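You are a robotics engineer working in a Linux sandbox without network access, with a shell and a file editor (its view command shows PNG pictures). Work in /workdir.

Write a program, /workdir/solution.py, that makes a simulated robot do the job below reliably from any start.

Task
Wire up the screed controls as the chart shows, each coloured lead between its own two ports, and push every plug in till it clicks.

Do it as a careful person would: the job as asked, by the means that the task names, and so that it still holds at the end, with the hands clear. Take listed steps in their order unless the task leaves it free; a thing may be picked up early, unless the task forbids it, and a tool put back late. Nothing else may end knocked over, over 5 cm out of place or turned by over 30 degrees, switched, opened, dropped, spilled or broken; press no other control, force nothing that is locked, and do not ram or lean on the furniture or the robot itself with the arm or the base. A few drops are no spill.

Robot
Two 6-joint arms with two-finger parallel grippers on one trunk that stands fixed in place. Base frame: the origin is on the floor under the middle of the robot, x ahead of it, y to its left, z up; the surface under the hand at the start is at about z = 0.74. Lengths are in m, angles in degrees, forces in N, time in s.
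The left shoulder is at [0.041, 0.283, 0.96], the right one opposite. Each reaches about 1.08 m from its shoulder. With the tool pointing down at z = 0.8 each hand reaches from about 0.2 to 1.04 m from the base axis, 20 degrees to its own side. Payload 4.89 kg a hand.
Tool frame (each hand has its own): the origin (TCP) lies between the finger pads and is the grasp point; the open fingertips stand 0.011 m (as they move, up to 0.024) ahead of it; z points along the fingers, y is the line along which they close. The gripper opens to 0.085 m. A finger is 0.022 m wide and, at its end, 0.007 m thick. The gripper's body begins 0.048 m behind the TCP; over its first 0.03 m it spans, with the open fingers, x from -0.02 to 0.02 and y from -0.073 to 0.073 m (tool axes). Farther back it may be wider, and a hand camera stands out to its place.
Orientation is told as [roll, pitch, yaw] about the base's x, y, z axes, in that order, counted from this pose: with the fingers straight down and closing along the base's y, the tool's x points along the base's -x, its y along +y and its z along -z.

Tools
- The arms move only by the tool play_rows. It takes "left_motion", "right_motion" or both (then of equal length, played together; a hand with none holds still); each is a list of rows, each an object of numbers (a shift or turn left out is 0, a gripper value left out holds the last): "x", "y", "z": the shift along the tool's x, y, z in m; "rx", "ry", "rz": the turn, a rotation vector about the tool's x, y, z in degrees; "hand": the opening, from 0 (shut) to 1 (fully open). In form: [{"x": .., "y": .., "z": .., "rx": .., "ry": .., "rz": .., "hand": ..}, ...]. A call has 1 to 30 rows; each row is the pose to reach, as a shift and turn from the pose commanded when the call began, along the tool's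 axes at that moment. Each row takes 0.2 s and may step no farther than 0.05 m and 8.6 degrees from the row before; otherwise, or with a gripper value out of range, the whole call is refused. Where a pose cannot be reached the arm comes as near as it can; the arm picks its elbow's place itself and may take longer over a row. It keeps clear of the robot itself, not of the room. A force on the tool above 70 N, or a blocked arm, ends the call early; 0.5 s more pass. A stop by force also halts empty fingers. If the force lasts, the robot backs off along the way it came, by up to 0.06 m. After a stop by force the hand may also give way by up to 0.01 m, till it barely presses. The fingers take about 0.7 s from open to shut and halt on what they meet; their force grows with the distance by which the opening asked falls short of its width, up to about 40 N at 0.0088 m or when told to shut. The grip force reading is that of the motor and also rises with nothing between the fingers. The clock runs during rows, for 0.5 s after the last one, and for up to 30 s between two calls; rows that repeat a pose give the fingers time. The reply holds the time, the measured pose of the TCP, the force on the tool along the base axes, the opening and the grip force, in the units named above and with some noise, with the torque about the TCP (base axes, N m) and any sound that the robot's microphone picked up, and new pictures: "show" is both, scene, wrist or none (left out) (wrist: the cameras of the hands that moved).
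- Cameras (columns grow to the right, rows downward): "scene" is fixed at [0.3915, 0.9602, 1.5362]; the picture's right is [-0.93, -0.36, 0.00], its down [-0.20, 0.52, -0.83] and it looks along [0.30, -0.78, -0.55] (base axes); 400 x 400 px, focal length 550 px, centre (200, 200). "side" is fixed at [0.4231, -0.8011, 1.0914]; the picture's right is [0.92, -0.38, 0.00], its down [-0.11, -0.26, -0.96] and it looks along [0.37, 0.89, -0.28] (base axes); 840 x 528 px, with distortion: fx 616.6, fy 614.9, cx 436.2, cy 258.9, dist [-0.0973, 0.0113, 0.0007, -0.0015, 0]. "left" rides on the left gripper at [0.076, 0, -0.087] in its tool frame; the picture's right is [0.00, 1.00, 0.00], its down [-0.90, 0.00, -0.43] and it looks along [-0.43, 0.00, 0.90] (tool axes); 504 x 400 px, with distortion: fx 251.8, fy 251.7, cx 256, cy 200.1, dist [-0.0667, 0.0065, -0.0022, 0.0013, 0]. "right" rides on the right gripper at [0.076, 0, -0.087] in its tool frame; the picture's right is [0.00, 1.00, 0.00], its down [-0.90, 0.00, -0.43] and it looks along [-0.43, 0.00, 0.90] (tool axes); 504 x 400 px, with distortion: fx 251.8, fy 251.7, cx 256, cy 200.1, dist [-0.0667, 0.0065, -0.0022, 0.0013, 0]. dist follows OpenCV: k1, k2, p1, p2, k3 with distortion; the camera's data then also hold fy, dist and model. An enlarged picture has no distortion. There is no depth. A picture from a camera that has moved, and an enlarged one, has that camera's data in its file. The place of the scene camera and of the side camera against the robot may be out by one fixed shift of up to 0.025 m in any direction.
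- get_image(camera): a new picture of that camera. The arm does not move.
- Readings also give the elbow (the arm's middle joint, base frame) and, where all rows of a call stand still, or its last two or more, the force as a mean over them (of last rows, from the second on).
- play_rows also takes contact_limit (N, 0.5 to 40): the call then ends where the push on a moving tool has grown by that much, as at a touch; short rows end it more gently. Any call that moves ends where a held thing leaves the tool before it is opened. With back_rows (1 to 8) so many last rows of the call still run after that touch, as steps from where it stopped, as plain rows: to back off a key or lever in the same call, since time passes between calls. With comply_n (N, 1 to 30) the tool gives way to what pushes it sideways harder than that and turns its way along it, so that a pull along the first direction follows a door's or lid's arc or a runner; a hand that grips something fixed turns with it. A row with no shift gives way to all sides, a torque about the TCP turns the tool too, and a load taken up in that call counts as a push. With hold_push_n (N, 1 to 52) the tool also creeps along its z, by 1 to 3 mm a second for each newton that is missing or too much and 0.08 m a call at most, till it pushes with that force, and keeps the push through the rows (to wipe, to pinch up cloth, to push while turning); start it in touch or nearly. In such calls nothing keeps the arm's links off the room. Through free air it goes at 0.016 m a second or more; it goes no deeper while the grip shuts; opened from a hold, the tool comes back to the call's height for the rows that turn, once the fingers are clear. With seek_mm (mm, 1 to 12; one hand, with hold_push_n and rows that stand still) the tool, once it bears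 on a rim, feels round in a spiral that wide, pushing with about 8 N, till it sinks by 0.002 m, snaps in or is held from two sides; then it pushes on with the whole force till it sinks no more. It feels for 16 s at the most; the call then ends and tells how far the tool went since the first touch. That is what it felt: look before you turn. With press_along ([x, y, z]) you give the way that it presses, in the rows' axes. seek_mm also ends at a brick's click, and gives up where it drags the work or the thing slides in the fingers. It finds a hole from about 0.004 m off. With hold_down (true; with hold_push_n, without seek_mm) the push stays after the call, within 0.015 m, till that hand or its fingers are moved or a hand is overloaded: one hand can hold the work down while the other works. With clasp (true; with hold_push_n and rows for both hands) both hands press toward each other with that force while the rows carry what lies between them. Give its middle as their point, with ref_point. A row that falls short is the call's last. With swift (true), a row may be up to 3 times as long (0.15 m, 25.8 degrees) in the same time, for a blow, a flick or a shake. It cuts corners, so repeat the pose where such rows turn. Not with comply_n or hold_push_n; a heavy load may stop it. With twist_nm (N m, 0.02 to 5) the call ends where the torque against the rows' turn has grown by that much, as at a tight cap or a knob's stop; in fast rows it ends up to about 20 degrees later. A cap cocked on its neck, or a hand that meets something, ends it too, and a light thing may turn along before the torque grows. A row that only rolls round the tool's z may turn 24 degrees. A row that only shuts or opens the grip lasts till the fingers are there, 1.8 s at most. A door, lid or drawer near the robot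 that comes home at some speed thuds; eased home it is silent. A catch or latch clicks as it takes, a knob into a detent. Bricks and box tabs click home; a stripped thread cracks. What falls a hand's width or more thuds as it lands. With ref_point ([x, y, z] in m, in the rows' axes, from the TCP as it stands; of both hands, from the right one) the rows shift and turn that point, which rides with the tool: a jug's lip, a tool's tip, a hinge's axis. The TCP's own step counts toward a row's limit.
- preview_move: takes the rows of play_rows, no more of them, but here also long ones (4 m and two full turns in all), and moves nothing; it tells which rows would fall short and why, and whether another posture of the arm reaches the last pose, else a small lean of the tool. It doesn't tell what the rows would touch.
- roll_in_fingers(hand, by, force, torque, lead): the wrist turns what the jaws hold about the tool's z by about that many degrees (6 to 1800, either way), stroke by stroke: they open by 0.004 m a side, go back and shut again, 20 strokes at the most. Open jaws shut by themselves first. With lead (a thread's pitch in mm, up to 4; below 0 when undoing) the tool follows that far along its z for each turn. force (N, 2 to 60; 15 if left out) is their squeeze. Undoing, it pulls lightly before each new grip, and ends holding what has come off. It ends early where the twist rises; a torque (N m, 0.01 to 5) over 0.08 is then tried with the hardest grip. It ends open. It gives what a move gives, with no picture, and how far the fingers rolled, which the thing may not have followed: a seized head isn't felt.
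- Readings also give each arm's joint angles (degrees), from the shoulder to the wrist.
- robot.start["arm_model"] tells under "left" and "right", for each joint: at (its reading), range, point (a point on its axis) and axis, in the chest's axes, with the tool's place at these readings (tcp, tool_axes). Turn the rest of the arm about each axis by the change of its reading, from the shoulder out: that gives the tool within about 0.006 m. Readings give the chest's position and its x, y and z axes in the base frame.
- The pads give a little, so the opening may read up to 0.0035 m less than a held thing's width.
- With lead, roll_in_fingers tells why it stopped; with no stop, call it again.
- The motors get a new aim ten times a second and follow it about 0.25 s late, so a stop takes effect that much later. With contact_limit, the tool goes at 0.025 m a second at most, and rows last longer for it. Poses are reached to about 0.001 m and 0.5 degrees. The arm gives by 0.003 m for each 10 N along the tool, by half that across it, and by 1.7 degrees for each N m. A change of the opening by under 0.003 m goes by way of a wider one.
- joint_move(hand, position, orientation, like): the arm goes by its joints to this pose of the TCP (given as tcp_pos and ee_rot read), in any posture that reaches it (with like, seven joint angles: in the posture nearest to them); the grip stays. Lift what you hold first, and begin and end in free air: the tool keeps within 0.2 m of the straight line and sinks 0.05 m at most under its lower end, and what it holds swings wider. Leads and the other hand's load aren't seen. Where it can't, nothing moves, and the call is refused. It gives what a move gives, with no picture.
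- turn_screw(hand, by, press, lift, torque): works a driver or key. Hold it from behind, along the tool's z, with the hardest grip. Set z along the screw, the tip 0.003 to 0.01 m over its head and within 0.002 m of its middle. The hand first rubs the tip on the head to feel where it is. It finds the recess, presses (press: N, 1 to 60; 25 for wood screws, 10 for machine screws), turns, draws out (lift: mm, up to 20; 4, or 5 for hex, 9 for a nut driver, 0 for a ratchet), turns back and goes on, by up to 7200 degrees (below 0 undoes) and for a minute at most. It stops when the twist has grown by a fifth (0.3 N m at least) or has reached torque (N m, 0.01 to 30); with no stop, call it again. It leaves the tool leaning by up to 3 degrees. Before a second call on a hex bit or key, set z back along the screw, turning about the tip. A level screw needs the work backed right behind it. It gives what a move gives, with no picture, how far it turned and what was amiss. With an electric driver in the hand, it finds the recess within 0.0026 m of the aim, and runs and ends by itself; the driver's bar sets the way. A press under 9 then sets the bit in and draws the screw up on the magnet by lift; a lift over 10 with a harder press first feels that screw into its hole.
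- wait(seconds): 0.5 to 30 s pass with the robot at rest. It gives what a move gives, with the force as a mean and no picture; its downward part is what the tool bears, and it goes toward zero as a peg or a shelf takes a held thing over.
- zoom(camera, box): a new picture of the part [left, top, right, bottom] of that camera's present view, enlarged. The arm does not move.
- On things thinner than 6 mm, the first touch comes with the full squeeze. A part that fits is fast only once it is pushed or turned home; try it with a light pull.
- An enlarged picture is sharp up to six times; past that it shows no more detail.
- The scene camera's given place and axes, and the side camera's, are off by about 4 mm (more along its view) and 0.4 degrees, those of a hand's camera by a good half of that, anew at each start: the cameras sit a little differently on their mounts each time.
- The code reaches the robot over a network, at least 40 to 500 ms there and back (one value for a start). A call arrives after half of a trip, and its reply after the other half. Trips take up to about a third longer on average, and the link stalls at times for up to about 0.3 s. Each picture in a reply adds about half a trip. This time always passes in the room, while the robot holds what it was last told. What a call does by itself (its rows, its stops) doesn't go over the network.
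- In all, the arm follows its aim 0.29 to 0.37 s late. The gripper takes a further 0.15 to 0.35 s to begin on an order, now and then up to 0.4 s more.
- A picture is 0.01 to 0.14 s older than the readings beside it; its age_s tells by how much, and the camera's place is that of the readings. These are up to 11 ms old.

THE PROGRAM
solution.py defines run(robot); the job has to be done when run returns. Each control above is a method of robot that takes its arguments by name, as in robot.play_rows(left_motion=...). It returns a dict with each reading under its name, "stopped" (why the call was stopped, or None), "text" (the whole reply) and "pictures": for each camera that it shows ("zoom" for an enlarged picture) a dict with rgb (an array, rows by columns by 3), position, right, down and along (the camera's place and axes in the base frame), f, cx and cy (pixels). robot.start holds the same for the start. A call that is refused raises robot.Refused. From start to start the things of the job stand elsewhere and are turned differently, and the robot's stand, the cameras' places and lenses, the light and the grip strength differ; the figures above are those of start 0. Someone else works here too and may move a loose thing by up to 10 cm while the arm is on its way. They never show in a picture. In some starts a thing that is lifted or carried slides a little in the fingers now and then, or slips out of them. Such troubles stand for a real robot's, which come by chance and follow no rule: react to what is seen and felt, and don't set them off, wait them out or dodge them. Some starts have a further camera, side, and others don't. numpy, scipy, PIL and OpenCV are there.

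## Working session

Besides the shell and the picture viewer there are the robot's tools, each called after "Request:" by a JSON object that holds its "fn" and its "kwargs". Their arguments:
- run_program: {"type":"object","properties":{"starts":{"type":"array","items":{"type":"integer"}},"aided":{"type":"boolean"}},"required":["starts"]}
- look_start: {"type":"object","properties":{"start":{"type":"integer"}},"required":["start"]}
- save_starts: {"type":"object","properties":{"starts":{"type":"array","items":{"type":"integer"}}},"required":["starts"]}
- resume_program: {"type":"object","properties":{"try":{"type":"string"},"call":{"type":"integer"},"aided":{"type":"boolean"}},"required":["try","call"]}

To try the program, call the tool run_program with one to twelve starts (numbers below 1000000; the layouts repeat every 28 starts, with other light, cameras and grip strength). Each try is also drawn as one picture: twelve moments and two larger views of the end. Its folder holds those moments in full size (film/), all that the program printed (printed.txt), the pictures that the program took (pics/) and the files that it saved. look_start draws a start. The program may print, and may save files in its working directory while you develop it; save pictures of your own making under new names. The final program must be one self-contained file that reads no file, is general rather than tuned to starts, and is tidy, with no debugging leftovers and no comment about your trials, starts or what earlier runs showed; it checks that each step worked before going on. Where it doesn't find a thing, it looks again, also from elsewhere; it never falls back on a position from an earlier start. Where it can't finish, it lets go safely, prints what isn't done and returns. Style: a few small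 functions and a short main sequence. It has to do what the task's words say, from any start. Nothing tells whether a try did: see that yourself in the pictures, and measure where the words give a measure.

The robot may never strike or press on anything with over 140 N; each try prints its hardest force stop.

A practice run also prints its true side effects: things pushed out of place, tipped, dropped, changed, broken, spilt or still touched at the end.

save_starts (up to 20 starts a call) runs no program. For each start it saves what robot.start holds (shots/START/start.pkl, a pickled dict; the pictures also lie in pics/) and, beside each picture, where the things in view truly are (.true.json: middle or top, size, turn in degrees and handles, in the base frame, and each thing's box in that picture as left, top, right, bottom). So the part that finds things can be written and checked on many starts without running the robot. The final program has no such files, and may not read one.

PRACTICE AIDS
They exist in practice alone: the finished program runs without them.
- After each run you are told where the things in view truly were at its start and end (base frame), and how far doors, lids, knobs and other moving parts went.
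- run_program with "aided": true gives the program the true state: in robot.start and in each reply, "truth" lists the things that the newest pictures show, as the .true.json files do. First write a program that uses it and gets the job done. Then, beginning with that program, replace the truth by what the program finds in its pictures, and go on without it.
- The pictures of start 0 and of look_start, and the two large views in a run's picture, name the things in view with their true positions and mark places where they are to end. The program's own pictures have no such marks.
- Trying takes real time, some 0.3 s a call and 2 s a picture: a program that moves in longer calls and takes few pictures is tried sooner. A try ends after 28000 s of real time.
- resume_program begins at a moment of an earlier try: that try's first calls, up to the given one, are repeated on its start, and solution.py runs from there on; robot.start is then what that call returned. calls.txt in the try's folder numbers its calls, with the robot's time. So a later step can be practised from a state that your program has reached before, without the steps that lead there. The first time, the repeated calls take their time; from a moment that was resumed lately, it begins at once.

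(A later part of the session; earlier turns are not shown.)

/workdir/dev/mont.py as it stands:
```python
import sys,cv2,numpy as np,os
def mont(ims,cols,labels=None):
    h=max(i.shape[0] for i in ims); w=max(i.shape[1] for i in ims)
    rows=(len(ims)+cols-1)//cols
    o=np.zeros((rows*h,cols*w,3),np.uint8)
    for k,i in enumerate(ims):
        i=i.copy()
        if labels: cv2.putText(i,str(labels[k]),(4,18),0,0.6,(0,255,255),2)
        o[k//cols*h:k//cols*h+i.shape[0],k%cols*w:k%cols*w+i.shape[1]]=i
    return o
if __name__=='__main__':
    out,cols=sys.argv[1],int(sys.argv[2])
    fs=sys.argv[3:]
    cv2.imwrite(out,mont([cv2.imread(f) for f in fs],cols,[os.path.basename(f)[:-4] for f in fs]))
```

View /workdir/dev/side2.png

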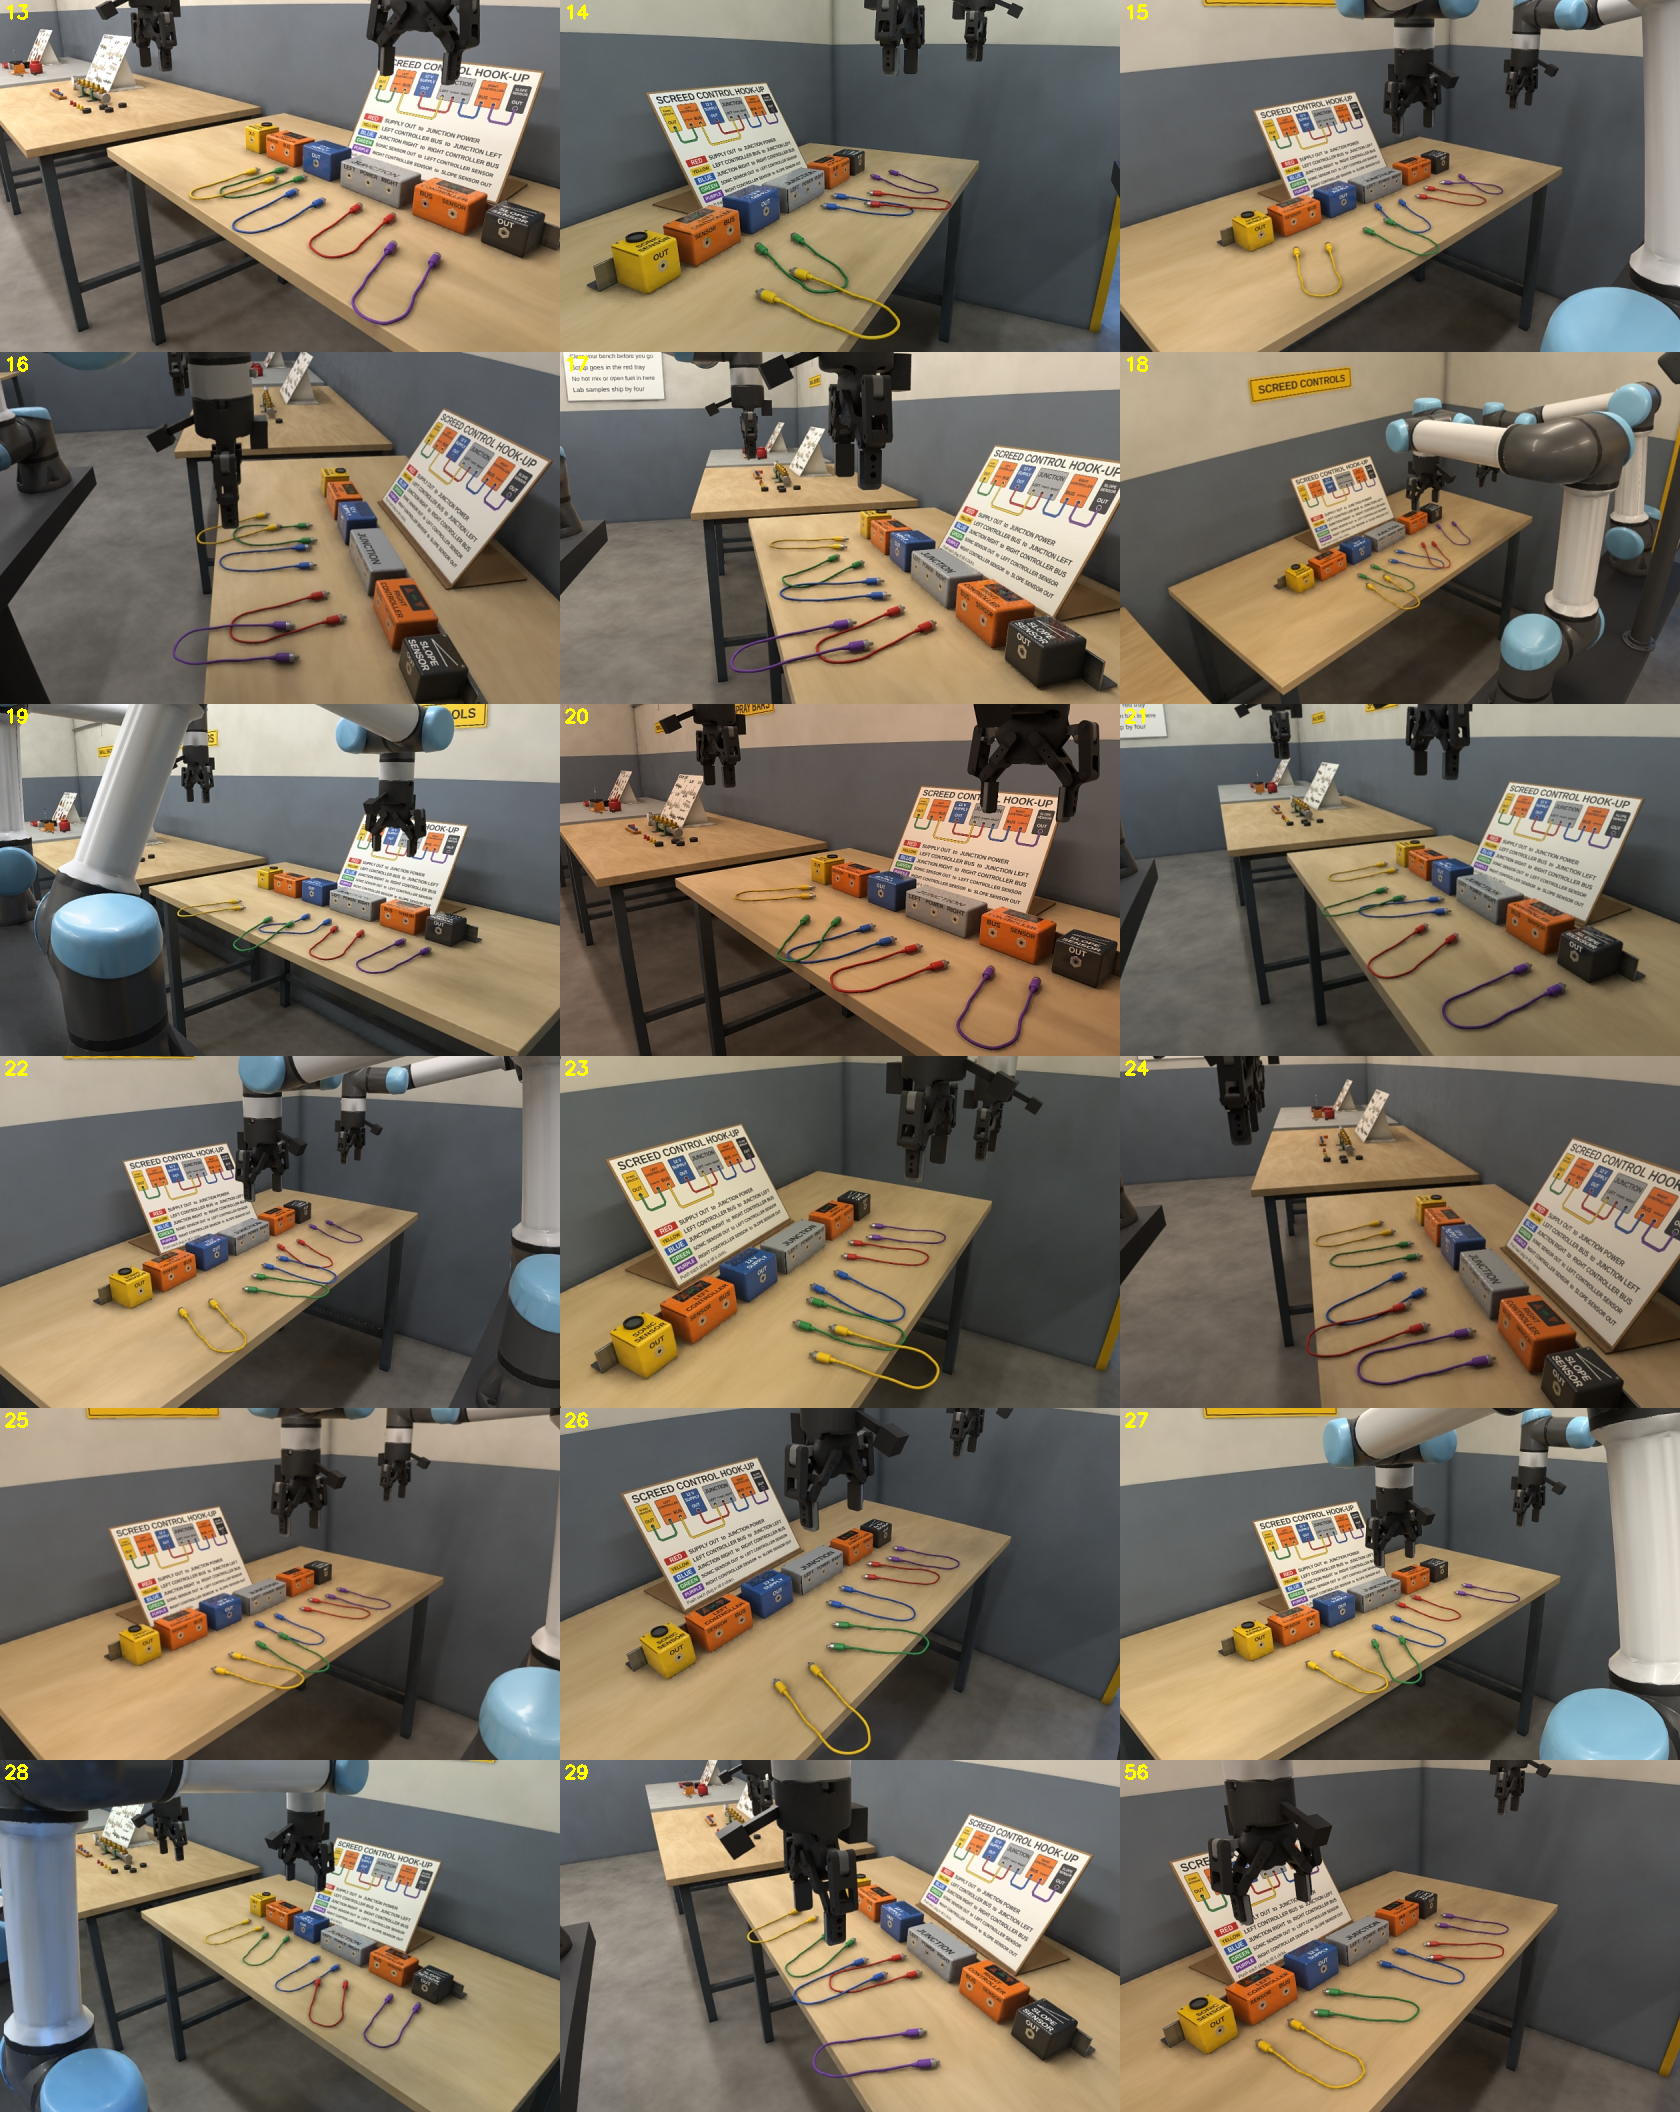

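```bash
cd /workdir; cat > dev/base.py <<'E'
import pickle
import numpy as np
import cv2
from scipy.spatial.transform import Rotation as Rot

DOWN = np.diag([-1.0, 1.0, -1.0])

def tool_axes(yaw=0.0, lean=0.0):
    return Rot.from_euler("xyz", [0, -lean, yaw], degrees=True).as_matrix() @ DOWN

class Rig:
    def __init__(self, robot):
        self.robot = robot
        self.last = robot.start
        self.log = []
    def pose(self, hand):
        r = self.last
        return np.array(r[hand + "_tcp_pos"], float), Rot.from_euler("xyz", r[hand + "_ee_rot"], degrees=True).as_matrix() @ DOWN
    def rows(self, hand, pos, axes=None, grip=None, step=0.04, turn=7.0, n=None):
        p, R = self.pose(hand)
        d = R.T @ (np.asarray(pos, float) - p)
        w = np.zeros(3) if axes is None else Rot.from_matrix(R.T @ axes).as_rotvec(degrees=True)
        n = n or int(max(1, np.ceil(np.linalg.norm(d) / step), np.ceil(np.linalg.norm(w) / turn)))
        out = []
        for k in range(1, n + 1):
            row = dict(zip(("x", "y", "z", "rx", "ry", "rz"), map(float, np.r_[d, w] * k / n)))
            if grip is not None:
                row["hand"] = float(grip / 0.085)
            out.append(row)
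        return out
    def move(self, hand, pos, axes=None, grip=None, step=0.04, turn=7.0, n=None, hold=0, **kw):
        rows = self.rows(hand, pos, axes, grip, step, turn, n)
        rows += [rows[-1]] * hold
        self.last = self.robot.play_rows(**{hand + "_motion": rows}, **kw)
        return self.last
    def keep(self, name, r):
        self.log.append((name, r))
        pickle.dump(self.log, open("log.pkl", "wb"))
        return r
    def image(self, cam, name=""):
        return self.keep(name, dict(self.robot.get_image(camera=cam), last={k: v for k, v in self.last.items() if k != "pictures"}))
    def zoom(self, cam, box, name=""):
        return self.keep(name, dict(self.robot.zoom(camera=cam, box=[int(b) for b in box]), last={k: v for k, v in self.last.items() if k != "pictures"}))

def project(pic, P):
    d = np.atleast_2d(P) - pic["position"]
    z = d @ pic["along"]
    x, y = d @ pic["right"] / z, d @ pic["down"] / z
    if pic.get("dist") is not None:
        k1, k2, p1, p2, k3 = pic["dist"]
        r2 = x * x + y * y
        s = 1 + k1 * r2 + k2 * r2 ** 2 + k3 * r2 ** 3
        x, y = x * s + 2 * p1 * x * y + p2 * (r2 + 2 * x * x), y * s + p1 * (r2 + 2 * y * y) + 2 * p2 * x * y
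    return np.c_[pic["cx"] + pic["f"] * x, pic["cy"] + pic.get("fy", pic["f"]) * y]

def ray(pic, uv):
    uv = np.atleast_2d(np.asarray(uv, float))
    K = np.array([[pic["f"], 0, pic["cx"]], [0, pic.get("fy", pic["f"]), pic["cy"]], [0, 0, 1]])
    n = cv2.undistortPoints(uv[:, None], K, np.asarray(pic.get("dist", np.zeros(5)), float))[:, 0]
    return n[:, :1] * pic["right"] + n[:, 1:] * pic["down"] + pic["along"]

def on_z(pic, uv, z):
    d = ray(pic, uv)
    return pic["position"] + d * ((z - pic["position"][2]) / d[:, 2:])
E
cat dev/base.py > solution.py; cat >> solution.py <<'E'

def run(robot):
    import time
    g = Rig(robot)
    print([k for k in robot.start])
    r = g.move("right", [0.72, -0.2, 0.95], tool_axes(0, 30)); print(r["text"])
    r = g.image("right", "over_r"); print(r["text"], [k for k in r])
    r = g.move("left", [0.72, 0.2, 0.95], tool_axes(0, 30))
    r = g.image("left", "over_l")
    pic = r["pictures"]["left"]
    r = g.zoom("left", [0, 0, 504, 400], "over_lz"); print(r["text"], {k: (v if k != "rgb" else v.shape) for k, v in r["pictures"]["zoom"].items()})
    r = g.zoom("left", [100, 100, 400, 200], "over_lz2"); print(r["text"], {k: (v if k != "rgb" else v.shape) for k, v in r["pictures"]["zoom"].items()})
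    r = g.move("left", [0.80, 0.26, 0.80], tool_axes(0, 25))
    r = g.image("left", "near")
    r = g.zoom("left", [150, 130, 360, 300], "nearz")
    r = g.move("left", [0.82, 0.26, 0.79], tool_axes(0, 0))
    r = g.image("left", "top")
    pic = r["pictures"]["left"]
    u, v = project(pic, [0.82, 0.26, 0.747])[0]
    r = g.zoom("left", [u - 50, v - 50, u + 50, v + 50], "topz")
    pic = robot.start["pictures"]["side"]
    u, v = project(pic, [0.838, -0.376, 0.747])[0]
    r = g.zoom("side", [u - 70, v - 90, u + 90, v + 40], "sidez")
    u, v = project(pic, [1.1, -0.05, 0.87])[0]
    r = g.zoom("side", [500, 110, 790, 350], "chart")
E
```

```text
(no output)
```

Request:
{"fn": "run_program", "kwargs": {"starts": [0], "aided": true}}

```text
start 0: the program ran to its end; ended at 11 s after 14 calls; force stops 0; side effects: none; picture: runs/004_start0/film.png
truly, at the start (base frame, m): red lead middle [0.668, -0.222, 0.743]; red plug middle [0.733, -0.122, 0.747], turned -52.0 degrees; red plug middle [0.78, -0.182, 0.747], turned -52.0 degrees; yellow lead middle [0.708, 0.3, 0.743]; yellow plug middle [0.821, 0.336, 0.747], turned -91.0 degrees; yellow plug middle [0.82, 0.26, 0.747], turned -91.0 degrees; blue lead middle [0.709, -0.071, 0.743]; blue plug middle [0.818, -0.024, 0.747], turned -84.0 degrees; blue plug middle [0.826, -0.099, 0.747], turned -84.0 degrees; green lead middle [0.721, 0.12, 0.743]; green plug middle [0.805, 0.205, 0.747], turned -63.0 degrees; green plug middle [0.839, 0.137, 0.747], turned -63.0 degrees; purple lead middle [0.719, -0.371, 0.743]; purple plug middle [0.817, -0.303, 0.747], turned -74.0 degrees; purple plug middle [0.838, -0.376, 0.747], turned -74.0 degrees
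truly, at the end (base frame, m): red lead middle [0.668, -0.222, 0.743]; red plug middle [0.733, -0.122, 0.747], turned -52.0 degrees; red plug middle [0.78, -0.182, 0.747], turned -52.0 degrees; yellow lead middle [0.708, 0.3, 0.743]; yellow plug middle [0.821, 0.336, 0.747], turned -91.0 degrees; yellow plug middle [0.82, 0.26, 0.747], turned -91.0 degrees; blue lead middle [0.709, -0.071, 0.743]; blue plug middle [0.818, -0.024, 0.747], turned -84.0 degrees; blue plug middle [0.826, -0.099, 0.747], turned -84.0 degrees; green lead middle [0.721, 0.12, 0.743]; green plug middle [0.805, 0.205, 0.747], turned -63.0 degrees; green plug middle [0.839, 0.137, 0.747], turned -63.0 degrees; purple lead middle [0.719, -0.371, 0.743]; purple plug middle [0.817, -0.303, 0.747], turned -74.0 degrees; purple plug middle [0.838, -0.376, 0.747], turned -74.0 degrees; hook-up chart middle [1.132, 0.037, 0.878], turned -87.0 degrees
['stopped', 'text', 'clock', 'left_tcp_pos', 'left_ee_rot', 'left_force', 'left_wrist_torque', 'left_width', 'left_gripper_force', 'left_joint angles', 'left_elbow', 'right_tcp_pos', 'right_ee_rot', 'right_force', 'right_wrist_torque', 'right_width', 'right_gripper_force', 'right_joint angles', 'right_elbow', 'chest position', 'chest axes', 'truth', 'pictures', 'arm_model']
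clock: 1.8
left_tcp_pos: [0.5872, 0.2116, 1.026]
left_ee_rot: [0.0, 0.0, 0.0]
left_force: [-0.1, 0.5, -0.4]
left_wrist_torque: [0.0, 0.0, -0.04]
left_width: 0.0852
left_gripper_force: 0.0
left_joint angles: [7.9, 10.2, 0.0, 96.2, 106.4, 90.0, 7.9]
left_elbow: [0.1329, 0.4039, 1.3807]
right_tcp_pos: [0.7203, -0.1981, 0.9497]
right_ee_rot: [-0.1, -29.7, -0.1]
right_force: [0.0, 0.5, -0.2]
right_wrist_torque: [0.02, 0.02, -0.02]
right_width: 0.0851
right_gripper_force: 0.1
right_joint angles: [9.1, 23.7, 0.0, 103.8, 156.7, 94.7, 8.1]
right_elbow: [0.2247, -0.3848, 1.3462]
right joints allow a turn about the tool's z of: [160.0, -180.0]
chest position: [-0.0001, 0.0001, 0.9598]
chest axes: [[1.0, 0.0001, 0.0], [-0.0001, 1.0, 0.0], [0.0, 0.0, 1.0]]
taken ['stopped', 'text', 'taken', 'truth', 'pictures', 'last']
0.87 times; it has an f, cx and cy of its own {'position': array([0.6111, 0.2012, 0.9862]), 'right': array([-8.0e-04,  1.0e+00, -3.1e-03]), 'down': array([0.5667, 0.003 , 0.8239]), 'along': array([ 0.8239, -0.0011, -0.5667]), 'f': 220.0, 'cx': 258.3, 'cy': 195.4, 'age_s': 0.027, 'rgb': (396, 504, 3)}
1.62 times; it has an f, cx and cy of its own {'position': array([0.6111, 0.2013, 0.9861]), 'right': array([-9.0e-04,  1.0e+00, -3.2e-03]), 'down': array([0.5669, 0.0031, 0.8238]), 'along': array([ 0.8238, -0.0011, -0.5669]), 'f': 409.1, 'cx': 263.2, 'cy': 281.7, 'age_s': 0.021, 'rgb': (396, 504, 3)}
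```

```bash
cd /workdir; ls -R runs/004_start0 | head -50; cat runs/004_start0/calls.txt; python3 - <<'E'
import pickle,sys,cv2
sys.path.insert(0,'dev')
from mont import *
L=pickle.load(open('runs/004_start0/log.pkl','rb'))
ims=[];lab=[]
for n,r in L:
    for c,p in r['pictures'].items():
        ims.append(p['rgb'][...,::-1]);lab.append(n); print(n,c,p['rgb'].shape,p['f'],p['cx'],p['cy'],r['text'])
cv2.imwrite('dev/a.png',mont([i for i,l in zip(ims,lab) if l not in('over_lz','over_lz2','sidez','chart')],3,[l for l in lab if l not in('over_lz','over_lz2','sidez','chart')]))
cv2.imwrite('dev/b.png',mont(ims[-2:],2))
E
```

```text
runs/004_start0:
calls.txt
film
film.png
log.pkl
pics
printed.txt
solution.py

runs/004_start0/film:
00_0s.png
01_0s.png
02_5s.png
03_5s.png
04_5s.png
05_5s.png
06_11s.png
07_11s.png
08_11s.png
09_11s.png
10_11s.png
11_11s.png

runs/004_start0/pics:
000_left.json
000_left.png
000_right.json
000_right.png
000_scene.json
000_scene.png
000_side.json
000_side.png
002_right.json
002_right.png
004_left.json
004_left.png
005_zoom.json
005_zoom.png
006_zoom.json
006_zoom.png
009_left.json
009_left.png
010_zoom.json
010_zoom.png
012_left.json
012_left.png
013_zoom.json
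013_zoom.png
014_zoom.json
014_zoom.png
1 1.8 s play_rows
2 2.1 s get_image
3 4.1 s play_rows
4 4.4 s get_image
5 4.7 s zoom
6 5.1 s zoom
7 7.1 s play_rows
8 7.3 s get_image
9 7.7 s zoom
10 9.5 s play_rows
11 9.8 s get_image
12 10.1 s zoom
13 10.4 s zoom
14 10.8 s zoom
over_r right (400, 504, 3) 251.8 256.0 200.1 taken
over_l left (400, 504, 3) 251.8 256.0 200.1 taken
over_lz zoom (396, 504, 3) 220.0 258.3 195.4 0.87 times; it has an f, cx and cy of its own
over_lz2 zoom (396, 504, 3) 409.1 263.2 281.7 1.62 times; it has an f, cx and cy of its own
near left (400, 504, 3) 251.8 256.0 200.1 taken
nearz zoom (396, 504, 3) 572.5 254.8 161.7 2.27 times; it has an f, cx and cy of its own
top left (400, 504, 3) 251.8 256.0 200.1 taken
topz zoom (396, 504, 3) 987.7 256.1 118.2 3.92 times; it has an f, cx and cy of its own
sidez zoom (526, 840, 3) 2355.3 -452.2 -309.0 3.82 times; it has an f, cx and cy of its own
chart zoom (526, 840, 3) 1293.8 -34.8 327.1 2.10 times; it has an f, cx and cy of its own
```

View /workdir/dev/a.png

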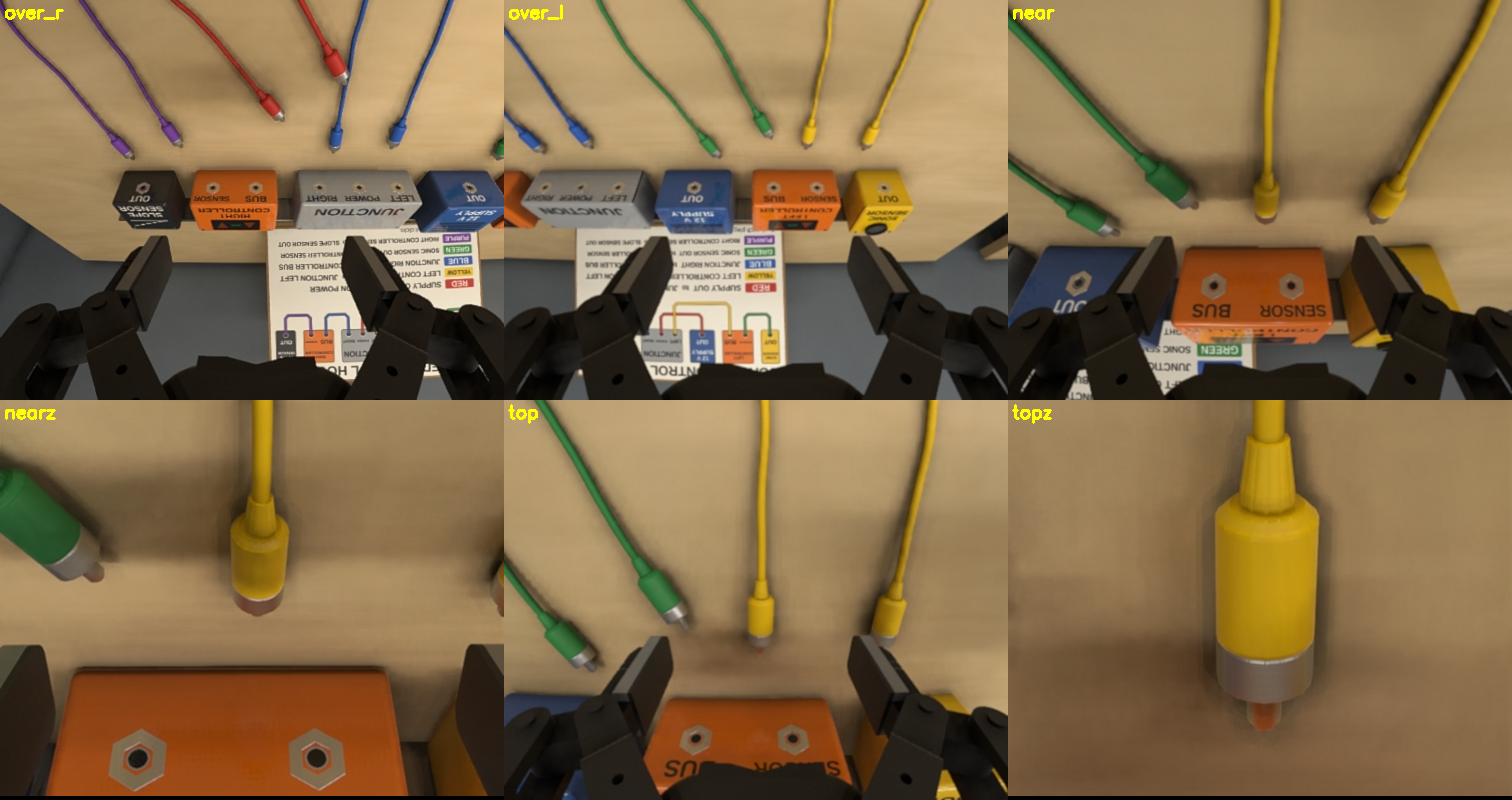

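View /workdir/dev/b.png

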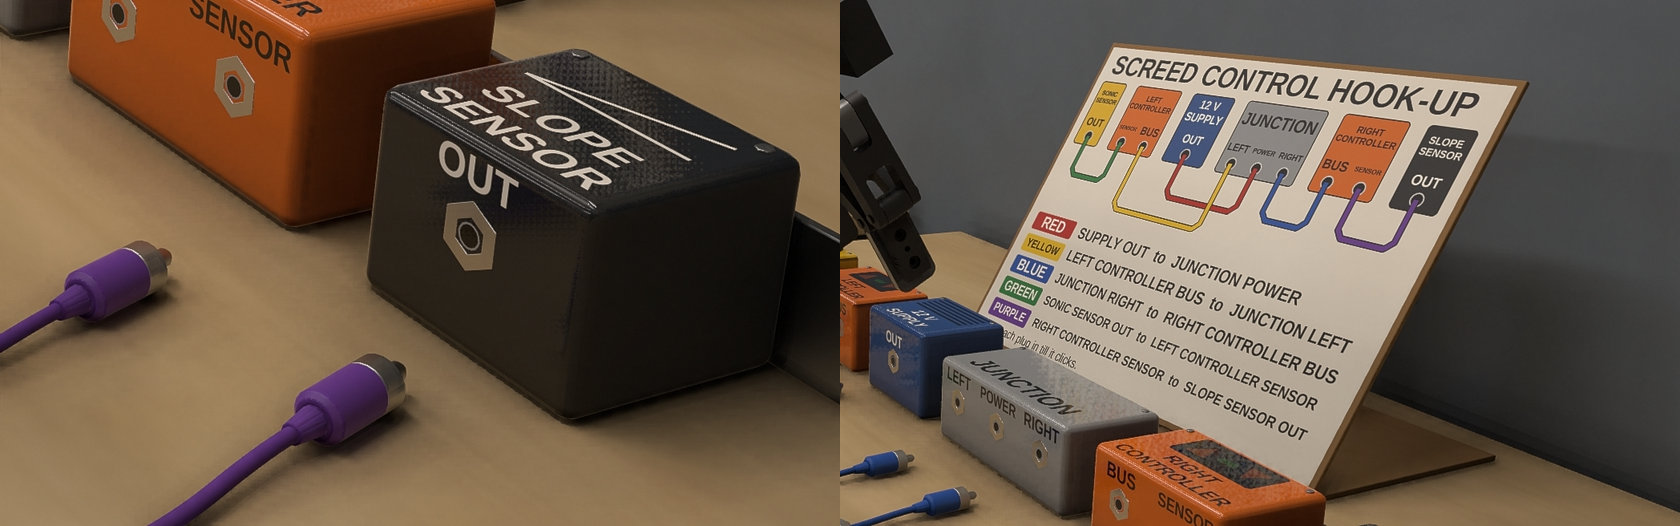

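```bash
cd /workdir; cat > dev/kin.py <<'E'
import numpy as np,pickle
from scipy.spatial.transform import Rotation as Rot
from scipy.optimize import least_squares
S=pickle.load(open('/workdir/shots/0/start.pkl','rb'))
def fk(hand,q,full=False):
    m=S['arm_model'][hand]
    R=np.eye(3);t=np.zeros(3);pts=[]
    for a,p,ax,qq in zip(m['at'],m['point'],m['axis'],q):
        p=np.array(p);pts.append(R@p+t+[0,0,.96])
        Rj=Rot.from_rotvec(np.array(ax)*np.radians(qq-a)).as_matrix()
        t=t+R@(p-Rj@p);R=R@Rj
    P=R@np.array(m['tcp'])+t+[0,0,0.96];A=R@np.array(m['tool_axes']).T
    return (P,A,pts) if full else (P,A)
def ik(hand,P,A,q0=None):
    m=S['arm_model'][hand]
    q0=np.array(m['at'] if q0 is None else q0,float)
    def f(q):
        p,a=fk(hand,q); return np.r_[p-P,0.3*Rot.from_matrix(a@A.T).as_rotvec(),1e-3*q[2]]
    lo=np.array([r[0] for r in m['range']])-1e-6;hi=np.array([r[1] for r in m['range']])+1e-6
    r=least_squares(f,q0,bounds=(lo,hi),xtol=1e-6)
    return r.x,np.linalg.norm(r.fun)
E
python3 - <<'E'
import pickle,sys,cv2
sys.path.insert(0,'dev')
from base import *
from kin import *
L=dict((n,list(r['pictures'].values())[0]) for n,r in pickle.load(open('runs/004_start0/log.pkl','rb')))
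def tri(obs):
    A=np.zeros((3,3));b=np.zeros(3)
    for p,uv in obs:
        d=ray(p,uv)[0];d/=np.linalg.norm(d);M=np.eye(3)-np.outer(d,d);A+=M;b+=M@p['position']
    return np.linalg.solve(A,b)
print(tri([(L['over_l'],(774-504,188)),(L['nearz'],(138,358.5)),(L['top'],(696-504,338))]))
print(tri([(L['over_l'],(817-504,188)),(L['nearz'],(316,358.5)),(L['top'],(792-504,338))]))
for n,pts in (('over_l',[(888,188),(817,188),(774,188),(695,188),(619,188),(581,188),(545,188)]),('over_r',[(470,188),(398,188),(359,188),(319,188),(256,188),(213,188),(143,188)])):
    pts=np.array(pts,float); pts[:,0]%=504
    print(on_z(L[n],pts,0.772).round(4))
p=L['topz']
for uv,z in [((1268,437),0.7475),((1268,512),0.7475),((1266,645),0.7475),((1264,678),0.7475),((1264,716),0.7475)]:
    print(on_z(p,(uv[0]-1008,uv[1]-400),z))
for lean in (0,10,20,30):
  print('lean',lean)
  for y in (0.35,0.2,0.1,0.0,-0.1,-0.2,-0.3):
    best=None
    for x in np.arange(0.7,1.15,0.01):
        q,e=ik('left',np.array([x,y,0.76]),tool_axes(0,lean))
        if e<1e-3: best=(x,q.round(0))
    print(y,best)
E
```

```text
[0.88822932 0.22009448 0.77550995]
[0.88789615 0.27995035 0.77559526]
[[ 0.8914  0.3825  0.772 ]
 [ 0.892   0.2807  0.772 ]
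 [ 0.8923  0.2203  0.772 ]
 [ 0.8928  0.1089  0.772 ]
 [ 0.8932 -0.0023  0.772 ]
 [ 0.8934 -0.0608  0.772 ]
 [ 0.8935 -0.119   0.772 ]]
[[ 0.8941  0.1167  0.772 ]
 [ 0.8942  0.0052  0.772 ]
 [ 0.8942 -0.0521  0.772 ]
 [ 0.8941 -0.1096  0.772 ]
 [ 0.8941 -0.1987  0.772 ]
 [ 0.8939 -0.2595  0.772 ]
 [ 0.8937 -0.3606  0.772 ]]
[[0.79364027 0.26109229 0.7475    ]]
[[0.80523001 0.26109683 0.7475    ]]
[[0.82796985 0.26079593 0.7475    ]]
[[0.83409898 0.26047786 0.7475    ]]
[[0.841424   0.26046801 0.7475    ]]
lean 0
0.35 (np.float64(0.9800000000000002), array([-4., 82., -0., 10., 92., 90., -4.]))
0.2 (np.float64(0.9600000000000002), array([ 5., 86., -0.,  2., 88., 90.,  5.]))
0.1 (np.float64(0.9200000000000002), array([12., 79., -0., 16., 95., 90., 12.]))
0.0 (np.float64(0.8800000000000001), array([19., 81., -0., 12., 93., 90., 19.]))
-0.1 (np.float64(0.8200000000000001), array([26., 81.,  0., 13., 94., 90., 26.]))
-0.2 (np.float64(0.74), array([34., 81., -0., 13., 94., 90., 34.]))
-0.3 None
lean 10
0.35 (np.float64(1.0200000000000002), array([ -4.,  83.,   0.,  12., 105.,  89.,  -4.]))
0.2 (np.float64(1.0000000000000002), array([  5.,  87.,  -0.,   4., 100.,  91.,   5.]))
0.1 (np.float64(0.9700000000000002), array([12., 88.,  0.,  2., 99., 92., 12.]))
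0.0 (np.float64(0.9200000000000002), array([ 19.,  82.,   0.,  14., 105.,  93.,  19.]))
-0.1 (np.float64(0.8600000000000001), array([ 26.,  82.,   0.,  14., 105.,  94.,  26.]))
-0.2 (np.float64(0.79), array([34., 87.,  0.,  2., 98., 96., 33.]))
-0.3 None
lean 20
0.35 (np.float64(1.0600000000000003), array([ -4.,  88.,  -0.,   5., 113.,  89.,  -4.]))
0.2 (np.float64(1.0300000000000002), array([  5.,  83.,  -0.,  15., 118.,  92.,   5.]))
0.1 (np.float64(1.0000000000000002), array([ 12.,  84.,  -0.,  14., 117.,  94.,  11.]))
0.0 (np.float64(0.9600000000000002), array([ 19.,  86.,  -0.,   9., 114.,  96.,  18.]))
-0.1 (np.float64(0.9000000000000001), array([ 26.,  85.,  -0.,  10., 114.,  99.,  25.]))
-0.2 (np.float64(0.8200000000000001), array([ 34.,  84.,  -0.,  12., 113., 101.,  32.]))
-0.3 (np.float64(0.72), array([ 43.,  88.,  -0.,   5., 107., 103.,  41.]))
lean 30
0.35 (np.float64(1.0900000000000003), array([ -4.,  90.,   0.,   5., 126.,  88.,  -4.]))
0.2 (np.float64(1.0600000000000003), array([  6.,  86.,  -0.,  15., 130.,  93.,   5.]))
0.1 (np.float64(1.0300000000000002), array([ 12.,  86.,   0.,  14., 129.,  96.,  11.]))
0.0 (np.float64(0.9900000000000002), array([ 19.,  89.,   0.,   9., 126.,  99.,  17.]))
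-0.1 (np.float64(0.9300000000000002), array([ 26.,  88.,  -0.,  10., 125., 103.,  23.]))
-0.2 (np.float64(0.8500000000000001), array([ 34.,  87.,   0.,  12., 124., 106.,  31.]))
-0.3 (np.float64(0.75), array([ 43.,  90.,  -0.,   5., 118., 110.,  39.]))
```

```bash
cd /workdir; cat dev/base.py > solution.py; cat >> solution.py <<'E'

def brief(r, h, tag=""):
    extra = [l for l in r["text"].split("\n") if not l.startswith(("left_", "right_", "chest", "clock", "left joints", "right joints"))]
    print(tag, r["clock"], r[h + "_tcp_pos"], r[h + "_ee_rot"], "F", r[h + "_force"], "T", r[h + "_wrist_torque"], "w", r[h + "_width"], r[h + "_gripper_force"], r["stopped"], extra)

def run(robot):
    g = Rig(robot)
    h = "left"
    A = tool_axes(0, 0)
    for w in (0.04, 0.03, 0.022, 0.015, 0.004):
        brief(g.move(h, [0.76, 0.42, 0.772], A, grip=w, hold=4), h, f"w{w}")
        brief(g.move(h, [0.76, 0.42, 0.75], A, n=20, contact_limit=3), h, "touch")
    g.move(h, [0.76, 0.42, 0.82], A, grip=0.03)
    P = np.array([0.820 - 0.004, 0.260, 0.0])
    g.move(h, P + [0, 0, 0.80], A)
    brief(g.move(h, P + [0, 0, 0.766], A, contact_limit=5), h, "down")
    g.image(h, "pre")
    brief(g.move(h, P + [0, 0, 0.766], A, grip=0, hold=4), h, "shut")
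    g.image(h, "shut")
    brief(g.move(h, P + [0, 0, 0.81], A), h, "lift")
    g.image(h, "lift")
    g.zoom(h, [206, 190, 306, 320], "liftz")
    zt = 0.766 + 0.0275
    Q = np.array([0.888 - 0.029, 0.22, zt])
    brief(g.move(h, Q + [-0.02, 0, 0.0], A), h, "front")
    brief(g.move(h, Q + [-0.006, 0, 0.0], A), h, "front")
    g.image(h, "front")
    g.zoom(h, [206, 190, 306, 320], "frontz")
    pic = robot.start["pictures"]["side"]
    u, v = project(pic, [0.86, 0.22, 0.775])[0]
    g.zoom("side", [u - 70, v - 44, u + 70, v + 44], "sidez")
    for k in range(22):
        r = robot.play_rows(left_motion=[{"x": -0.0012}] * 3)
        g.last = r
        brief(r, h, f"push{k}")
        if abs(r["left_force"][0]) > 30:
            break
    g.zoom(h, [206, 190, 306, 320], "inz")
    for k in range(6):
        r = robot.play_rows(left_motion=[{"x": 0.0012}] * 3)
        g.last = r
        brief(r, h, f"pull{k}")
        if r["left_force"][0] > 5:
            break
    p, _ = g.pose(h)
    brief(g.move(h, p, A, grip=0.03, hold=4), h, "open")
    brief(g.move(h, p + [0, 0, 0.06], A), h, "up")
    g.image(h, "up")
    g.zoom("side", [u - 140, v - 88, u + 140, v + 88], "sidez")
E
```

```text
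(no output)
```

Request:
{"fn": "run_program", "kwargs": {"starts": [0], "aided": true}}

```text
start 0: the program ran to its end; ended at 87 s after 57 calls; force stops 0; side effects: none; picture: runs/005_start0/film.png
truly, at the start (base frame, m): red lead middle [0.668, -0.222, 0.743]; red plug middle [0.733, -0.122, 0.747], turned -52.0 degrees; red plug middle [0.78, -0.182, 0.747], turned -52.0 degrees; yellow lead middle [0.708, 0.3, 0.743]; yellow plug middle [0.821, 0.336, 0.747], turned -91.0 degrees; yellow plug middle [0.82, 0.26, 0.747], turned -91.0 degrees; blue lead middle [0.709, -0.071, 0.743]; blue plug middle [0.818, -0.024, 0.747], turned -84.0 degrees; blue plug middle [0.826, -0.099, 0.747], turned -84.0 degrees; green lead middle [0.721, 0.12, 0.743]; green plug middle [0.805, 0.205, 0.747], turned -63.0 degrees; green plug middle [0.839, 0.137, 0.747], turned -63.0 degrees; purple lead middle [0.719, -0.371, 0.743]; purple plug middle [0.817, -0.303, 0.747], turned -74.0 degrees; purple plug middle [0.838, -0.376, 0.747], turned -74.0 degrees
truly, at the end (base frame, m): red lead middle [0.668, -0.222, 0.743]; red plug middle [0.733, -0.122, 0.747], turned -52.0 degrees; red plug middle [0.78, -0.182, 0.747], turned -52.0 degrees; yellow lead middle [0.743, 0.253, 0.751]; yellow plug middle [0.825, 0.339, 0.748], turned -74.0 degrees; yellow plug middle [0.875, 0.22, 0.776], turned -90.0 degrees; blue lead middle [0.709, -0.071, 0.743]; blue plug middle [0.818, -0.024, 0.747], turned -84.0 degrees; blue plug middle [0.826, -0.099, 0.747], turned -84.0 degrees; green lead middle [0.721, 0.12, 0.743]; green plug middle [0.805, 0.205, 0.747], turned -63.0 degrees; green plug middle [0.839, 0.137, 0.747], turned -63.0 degrees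; purple lead middle [0.719, -0.371, 0.743]; purple plug middle [0.817, -0.303, 0.747], turned -74.0 degrees; purple plug middle [0.838, -0.376, 0.747], turned -74.0 degrees; hook-up chart middle [1.132, 0.037, 0.878], turned -87.0 degrees
 [0.1, 0.1, 0.1] F [-2.8, 2.4, -0.7] T [0.03, 0.04, 0.08] w 0.0147 39.8 None []
push9 55.2 [0.8635, 0.2198, 0.7949] [0.1, 0.2, 0.1] F [-4.8, 2.4, 0.7] T [0.02, 0.05, 0.09] w 0.0147 39.8 None []
push10 56.7 [0.8644, 0.2199, 0.7949] [0.1, 0.2, 0.1] F [-5.9, 1.8, 0.9] T [0.03, 0.06, 0.03] w 0.0147 39.7 None []
push11 58.3 [0.8652, 0.2198, 0.7952] [0.2, 0.3, 0.2] F [-6.5, 3.8, 2.9] T [0.08, 0.07, 0.1] w 0.0147 39.5 None []
push12 59.7 [0.8658, 0.2199, 0.795] [0.1, 0.4, 0.2] F [-8.6, 3.5, 2.4] T [0.05, 0.13, 0.09] w 0.0147 39.8 None []
push13 61.2 [0.8662, 0.2199, 0.7951] [0.2, 0.5, 0.2] F [-10.7, 2.9, 2.6] T [0.05, 0.12, 0.06] w 0.0147 39.8 None []
push14 62.8 [0.8682, 0.2197, 0.7951] [0.1, 0.4, 0.1] F [-9.0, 1.9, 1.8] T [0.0, 0.1, 0.05] w 0.0147 39.7 None []
push15 64.2 [0.8691, 0.2198, 0.7951] [0.1, 0.4, 0.2] F [-8.6, 2.9, 1.8] T [0.04, 0.11, 0.08] w 0.0147 40.0 None ['heard: snap']
push16 65.7 [0.8706, 0.2198, 0.7951] [0.1, 0.5, 0.1] F [-11.1, 3.3, 2.1] T [0.04, 0.13, 0.05] w 0.0147 39.7 None []
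push17 67.2 [0.8706, 0.2198, 0.7951] [0.1, 0.5, 0.1] F [-12.8, 4.6, 2.0] T [0.08, 0.16, 0.09] w 0.0147 39.6 None []
push18 68.7 [0.8707, 0.2198, 0.7952] [0.1, 0.6, 0.1] F [-16.3, 2.6, 1.9] T [0.04, 0.21, 0.07] w 0.0147 39.8 None []
push19 70.1 [0.8707, 0.2198, 0.7952] [0.2, 0.8, 0.1] F [-19.9, 4.7, 3.1] T [0.07, 0.22, 0.04] w 0.0147 40.0 None []
push20 71.6 [0.8708, 0.2198, 0.7953] [0.2, 0.9, 0.1] F [-23.1, 4.0, 3.7] T [0.07, 0.25, 0.07] w 0.0147 39.6 None []
push21 73.1 [0.871, 0.2198, 0.7951] [0.2, 1.2, 0.1] F [-27.7, 3.4, 5.0] T [0.04, 0.33, 0.08] w 0.0147 39.3 None []
pull0 75.0 [0.871, 0.2198, 0.795] [0.2, 1.0, 0.1] F [-23.7, 4.1, 3.4] T [0.07, 0.23, 0.06] w 0.0147 39.9 None []
pull1 76.5 [0.871, 0.2198, 0.795] [0.2, 1.0, 0.1] F [-22.9, 3.9, 3.8] T [0.07, 0.24, 0.09] w 0.0147 39.3 None []
pull2 78.0 [0.8709, 0.2198, 0.7949] [0.2, 0.8, 0.1] F [-16.2, 4.9, 2.0] T [0.12, 0.24, 0.03] w 0.0147 39.7 None []
pull3 79.5 [0.8709, 0.2198, 0.7948] [0.2, 0.6, 0.1] F [-13.9, 4.3, 0.7] T [0.06, 0.22, 0.07] w 0.0147 39.6 None []
pull4 81.0 [0.8708, 0.2198, 0.7948] [0.2, 0.5, 0.1] F [-9.4, 3.6, -0.8] T [0.09, 0.19, 0.07] w 0.0147 39.5 None []
pull5 82.5 [0.8708, 0.2198, 0.7948] [0.2, 0.4, 0.2] F [-6.6, 4.1, -1.2] T [0.09, 0.17, 0.05] w 0.0147 39.7 None []
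open 84.8 [0.872, 0.2185, 0.7948] [-0.1, -0.3, -0.4] F [-0.1, 0.1, -0.6] T [0.01, 0.01, -0.01] w 0.031 0.1 None []
up 86.1 [0.8703, 0.22, 0.855] [-0.1, -0.2, 0.1] F [0.4, -0.3, 1.0] T [0.03, -0.04, -0.02] w 0.031 0.0 None []
```

```bash
cd /workdir; head -28 runs/005_start0/printed.txt; cat > dev/showlog.py <<'E'
import pickle,sys,cv2
sys.path.insert(0,'/workdir/dev')
from mont import *
L=pickle.load(open(sys.argv[1]+'/log.pkl','rb'))
ims=[];lab=[]
sel=sys.argv[3:]
for k,(n,r) in enumerate(L):
    if sel and n not in sel and str(k) not in sel: continue
    for c,p in r['pictures'].items():
        i=p['rgb'][...,::-1]
        if i.shape[1]>504: i=cv2.resize(i,(504,int(i.shape[0]*504/i.shape[1])),interpolation=cv2.INTER_AREA)
        ims.append(i);lab.append(f'{k} {n}')
cv2.imwrite('/workdir/dev/a.png',mont(ims,int(sys.argv[2]),lab))
E
python3 dev/showlog.py runs/005_start0 3 pre lift liftz front frontz sidez inz up
```

```text
w0.04 3.6 [0.7604, 0.4195, 0.7709] [0.0, 0.0, 0.0] F [0.0, 0.0, -1.1] T [0.02, -0.02, -0.04] w 0.0401 0.0 None []
touch 6.6 [0.76, 0.4204, 0.7624] [0.0, 0.0, 0.0] F [0.0, -0.1, 0.5] T [0.05, 0.01, -0.01] w 0.0401 0.0 stopped in row 11 (left hand): the force on the tool changed by as much as was asked; the commanded pose now lies on the row's line, as far along as the tool got ["stopped in row 11 (left hand): the force on the tool changed by as much as was asked; the commanded pose now lies on the row's line, as far along as the tool got"]
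w0.03 8.5 [0.7607, 0.4207, 0.7727] [0.0, 0.0, 0.0] F [0.7, 0.0, -0.3] T [-0.02, 0.0, -0.05] w 0.0298 0.0 None []
touch 11.2 [0.7598, 0.4201, 0.7633] [0.0, 0.0, 0.0] F [0.8, -0.2, 0.1] T [0.05, 0.03, -0.04] w 0.0298 0.0 stopped in row 10 (left hand): the force on the tool changed by as much as was asked; the commanded pose now lies on the row's line, as far along as the tool got ["stopped in row 10 (left hand): the force on the tool changed by as much as was asked; the commanded pose now lies on the row's line, as far along as the tool got"]
w0.022 13.1 [0.7598, 0.4203, 0.7716] [0.0, 0.0, 0.0] F [-0.3, 0.4, 0.5] T [0.03, -0.02, 0.03] w 0.022 0.1 None []
touch 15.9 [0.7599, 0.4193, 0.764] [0.0, 0.0, 0.0] F [0.3, -0.8, 0.1] T [-0.01, 0.02, -0.02] w 0.022 0.0 stopped in row 10 (left hand): the force on the tool changed by as much as was asked; the commanded pose now lies on the row's line, as far along as the tool got ["stopped in row 10 (left hand): the force on the tool changed by as much as was asked; the commanded pose now lies on the row's line, as far along as the tool got"]
w0.015 17.8 [0.7598, 0.4206, 0.7709] [0.0, 0.0, 0.0] F [-0.3, 0.2, 0.3] T [0.02, 0.0, -0.02] w 0.0153 0.0 None []
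touch 20.8 [0.7604, 0.4198, 0.7642] [0.0, 0.0, 0.0] F [0.0, -0.5, 0.4] T [-0.01, 0.0, -0.01] w 0.0153 0.0 stopped in row 11 (left hand): the force on the tool changed by as much as was asked; the commanded pose now lies on the row's line, as far along as the tool got ["stopped in row 11 (left hand): the force on the tool changed by as much as was asked; the commanded pose now lies on the row's line, as far along as the tool got"]
w0.004 22.6 [0.7602, 0.4203, 0.7718] [0.0, 0.0, 0.0] F [0.5, -0.5, -0.4] T [0.03, -0.02, -0.02] w 0.0042 0.0 None []
touch 25.2 [0.7592, 0.4202, 0.7641] [0.0, 0.0, 0.0] F [-0.6, -0.4, 0.4] T [-0.01, 0.02, 0.0] w 0.0042 0.1 stopped in row 9 (left hand): the force on the tool changed by as much as was asked; the commanded pose now lies on the row's line, as far along as the tool got ["stopped in row 9 (left hand): the force on the tool changed by as much as was asked; the commanded pose now lies on the row's line, as far along as the tool got"]
down 32.3 [0.8163, 0.2599, 0.7674] [0.0, 0.0, 0.0] F [0.3, 0.0, 0.2] T [-0.02, 0.0, 0.0] w 0.0306 0.1 None []
shut 34.5 [0.8159, 0.2607, 0.7664] [-0.1, -0.1, 0.0] F [0.1, -0.4, 1.6] T [-0.03, -0.03, 0.01] w 0.0147 39.7 None []
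lift 36.1 [0.8162, 0.2593, 0.8085] [0.0, 0.0, 0.0] F [0.4, -0.3, 0.3] T [-0.01, 0.0, -0.01] w 0.0147 40.1 None []
front 38.2 [0.8396, 0.222, 0.7924] [0.0, 0.1, 0.0] F [-0.8, 0.2, 0.2] T [-0.02, -0.03, 0.01] w 0.0147 39.8 None []
front 39.3 [0.8529, 0.2199, 0.7946] [0.0, 0.0, 0.0] F [0.0, -0.9, 0.2] T [0.02, -0.01, 0.0] w 0.0147 39.6 None []
push0 41.8 [0.8545, 0.2194, 0.7946] [0.0, 0.0, 0.0] F [-0.8, 0.0, -0.3] T [-0.01, 0.0, 0.0] w 0.0147 39.5 None []
push1 43.3 [0.8549, 0.2186, 0.7946] [0.0, 0.0, 0.0] F [0.0, -0.6, 0.5] T [0.04, 0.0, -0.01] w 0.0147 39.6 None []
push2 44.8 [0.8567, 0.2196, 0.7945] [0.0, 0.0, 0.0] F [-1.0, -0.2, -0.8] T [-0.01, 0.02, -0.01] w 0.0147 39.8 None []
push3 46.2 [0.8576, 0.2196, 0.7955] [0.0, 0.0, 0.0] F [0.6, -0.4, -0.7] T [-0.01, 0.03, -0.01] w 0.0147 39.7 None []
push4 47.7 [0.8588, 0.2192, 0.7955] [0.0, 0.0, 0.0] F [0.6, 0.4, -0.2] T [0.0, -0.01, -0.02] w 0.0147 39.6 None []
push5 49.2 [0.86, 0.2196, 0.7952] [0.0, 0.0, 0.0] F [0.9, 0.6, -0.2] T [0.01, 0.01, 0.03] w 0.0147 39.3 None []
push6 50.7 [0.8611, 0.2198, 0.7948] [0.1, 0.1, 0.2] F [-0.3, 2.4, -0.9] T [0.01, 0.03, 0.07] w 0.0147 40.1 None []
push7 52.2 [0.862, 0.2198, 0.795] [0.1, 0.1, 0.1] F [-1.8, 1.5, -0.9] T [0.04, 0.05, 0.04] w 0.0147 39.9 None []
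push8 53.7 [0.8629, 0.2198, 0.795] [0.1, 0.1, 0.1] F [-2.8, 2.4, -0.7] T [0.03, 0.04, 0.08] w 0.0147 39.8 None []
push9 55.2 [0.8635, 0.2198, 0.7949] [0.1, 0.2, 0.1] F [-4.8, 2.4, 0.7] T [0.02, 0.05, 0.09] w 0.0147 39.8 None []
push10 56.7 [0.8644, 0.2199, 0.7949] [0.1, 0.2, 0.1] F [-5.9, 1.8, 0.9] T [0.03, 0.06, 0.03] w 0.0147 39.7 None []
push11 58.3 [0.8652, 0.2198, 0.7952] [0.2, 0.3, 0.2] F [-6.5, 3.8, 2.9] T [0.08, 0.07, 0.1] w 0.0147 39.5 None []
push12 59.7 [0.8658, 0.2199, 0.795] [0.1, 0.4, 0.2] F [-8.6, 3.5, 2.4] T [0.05, 0.13, 0.09] w 0.0147 39.8 None []
```

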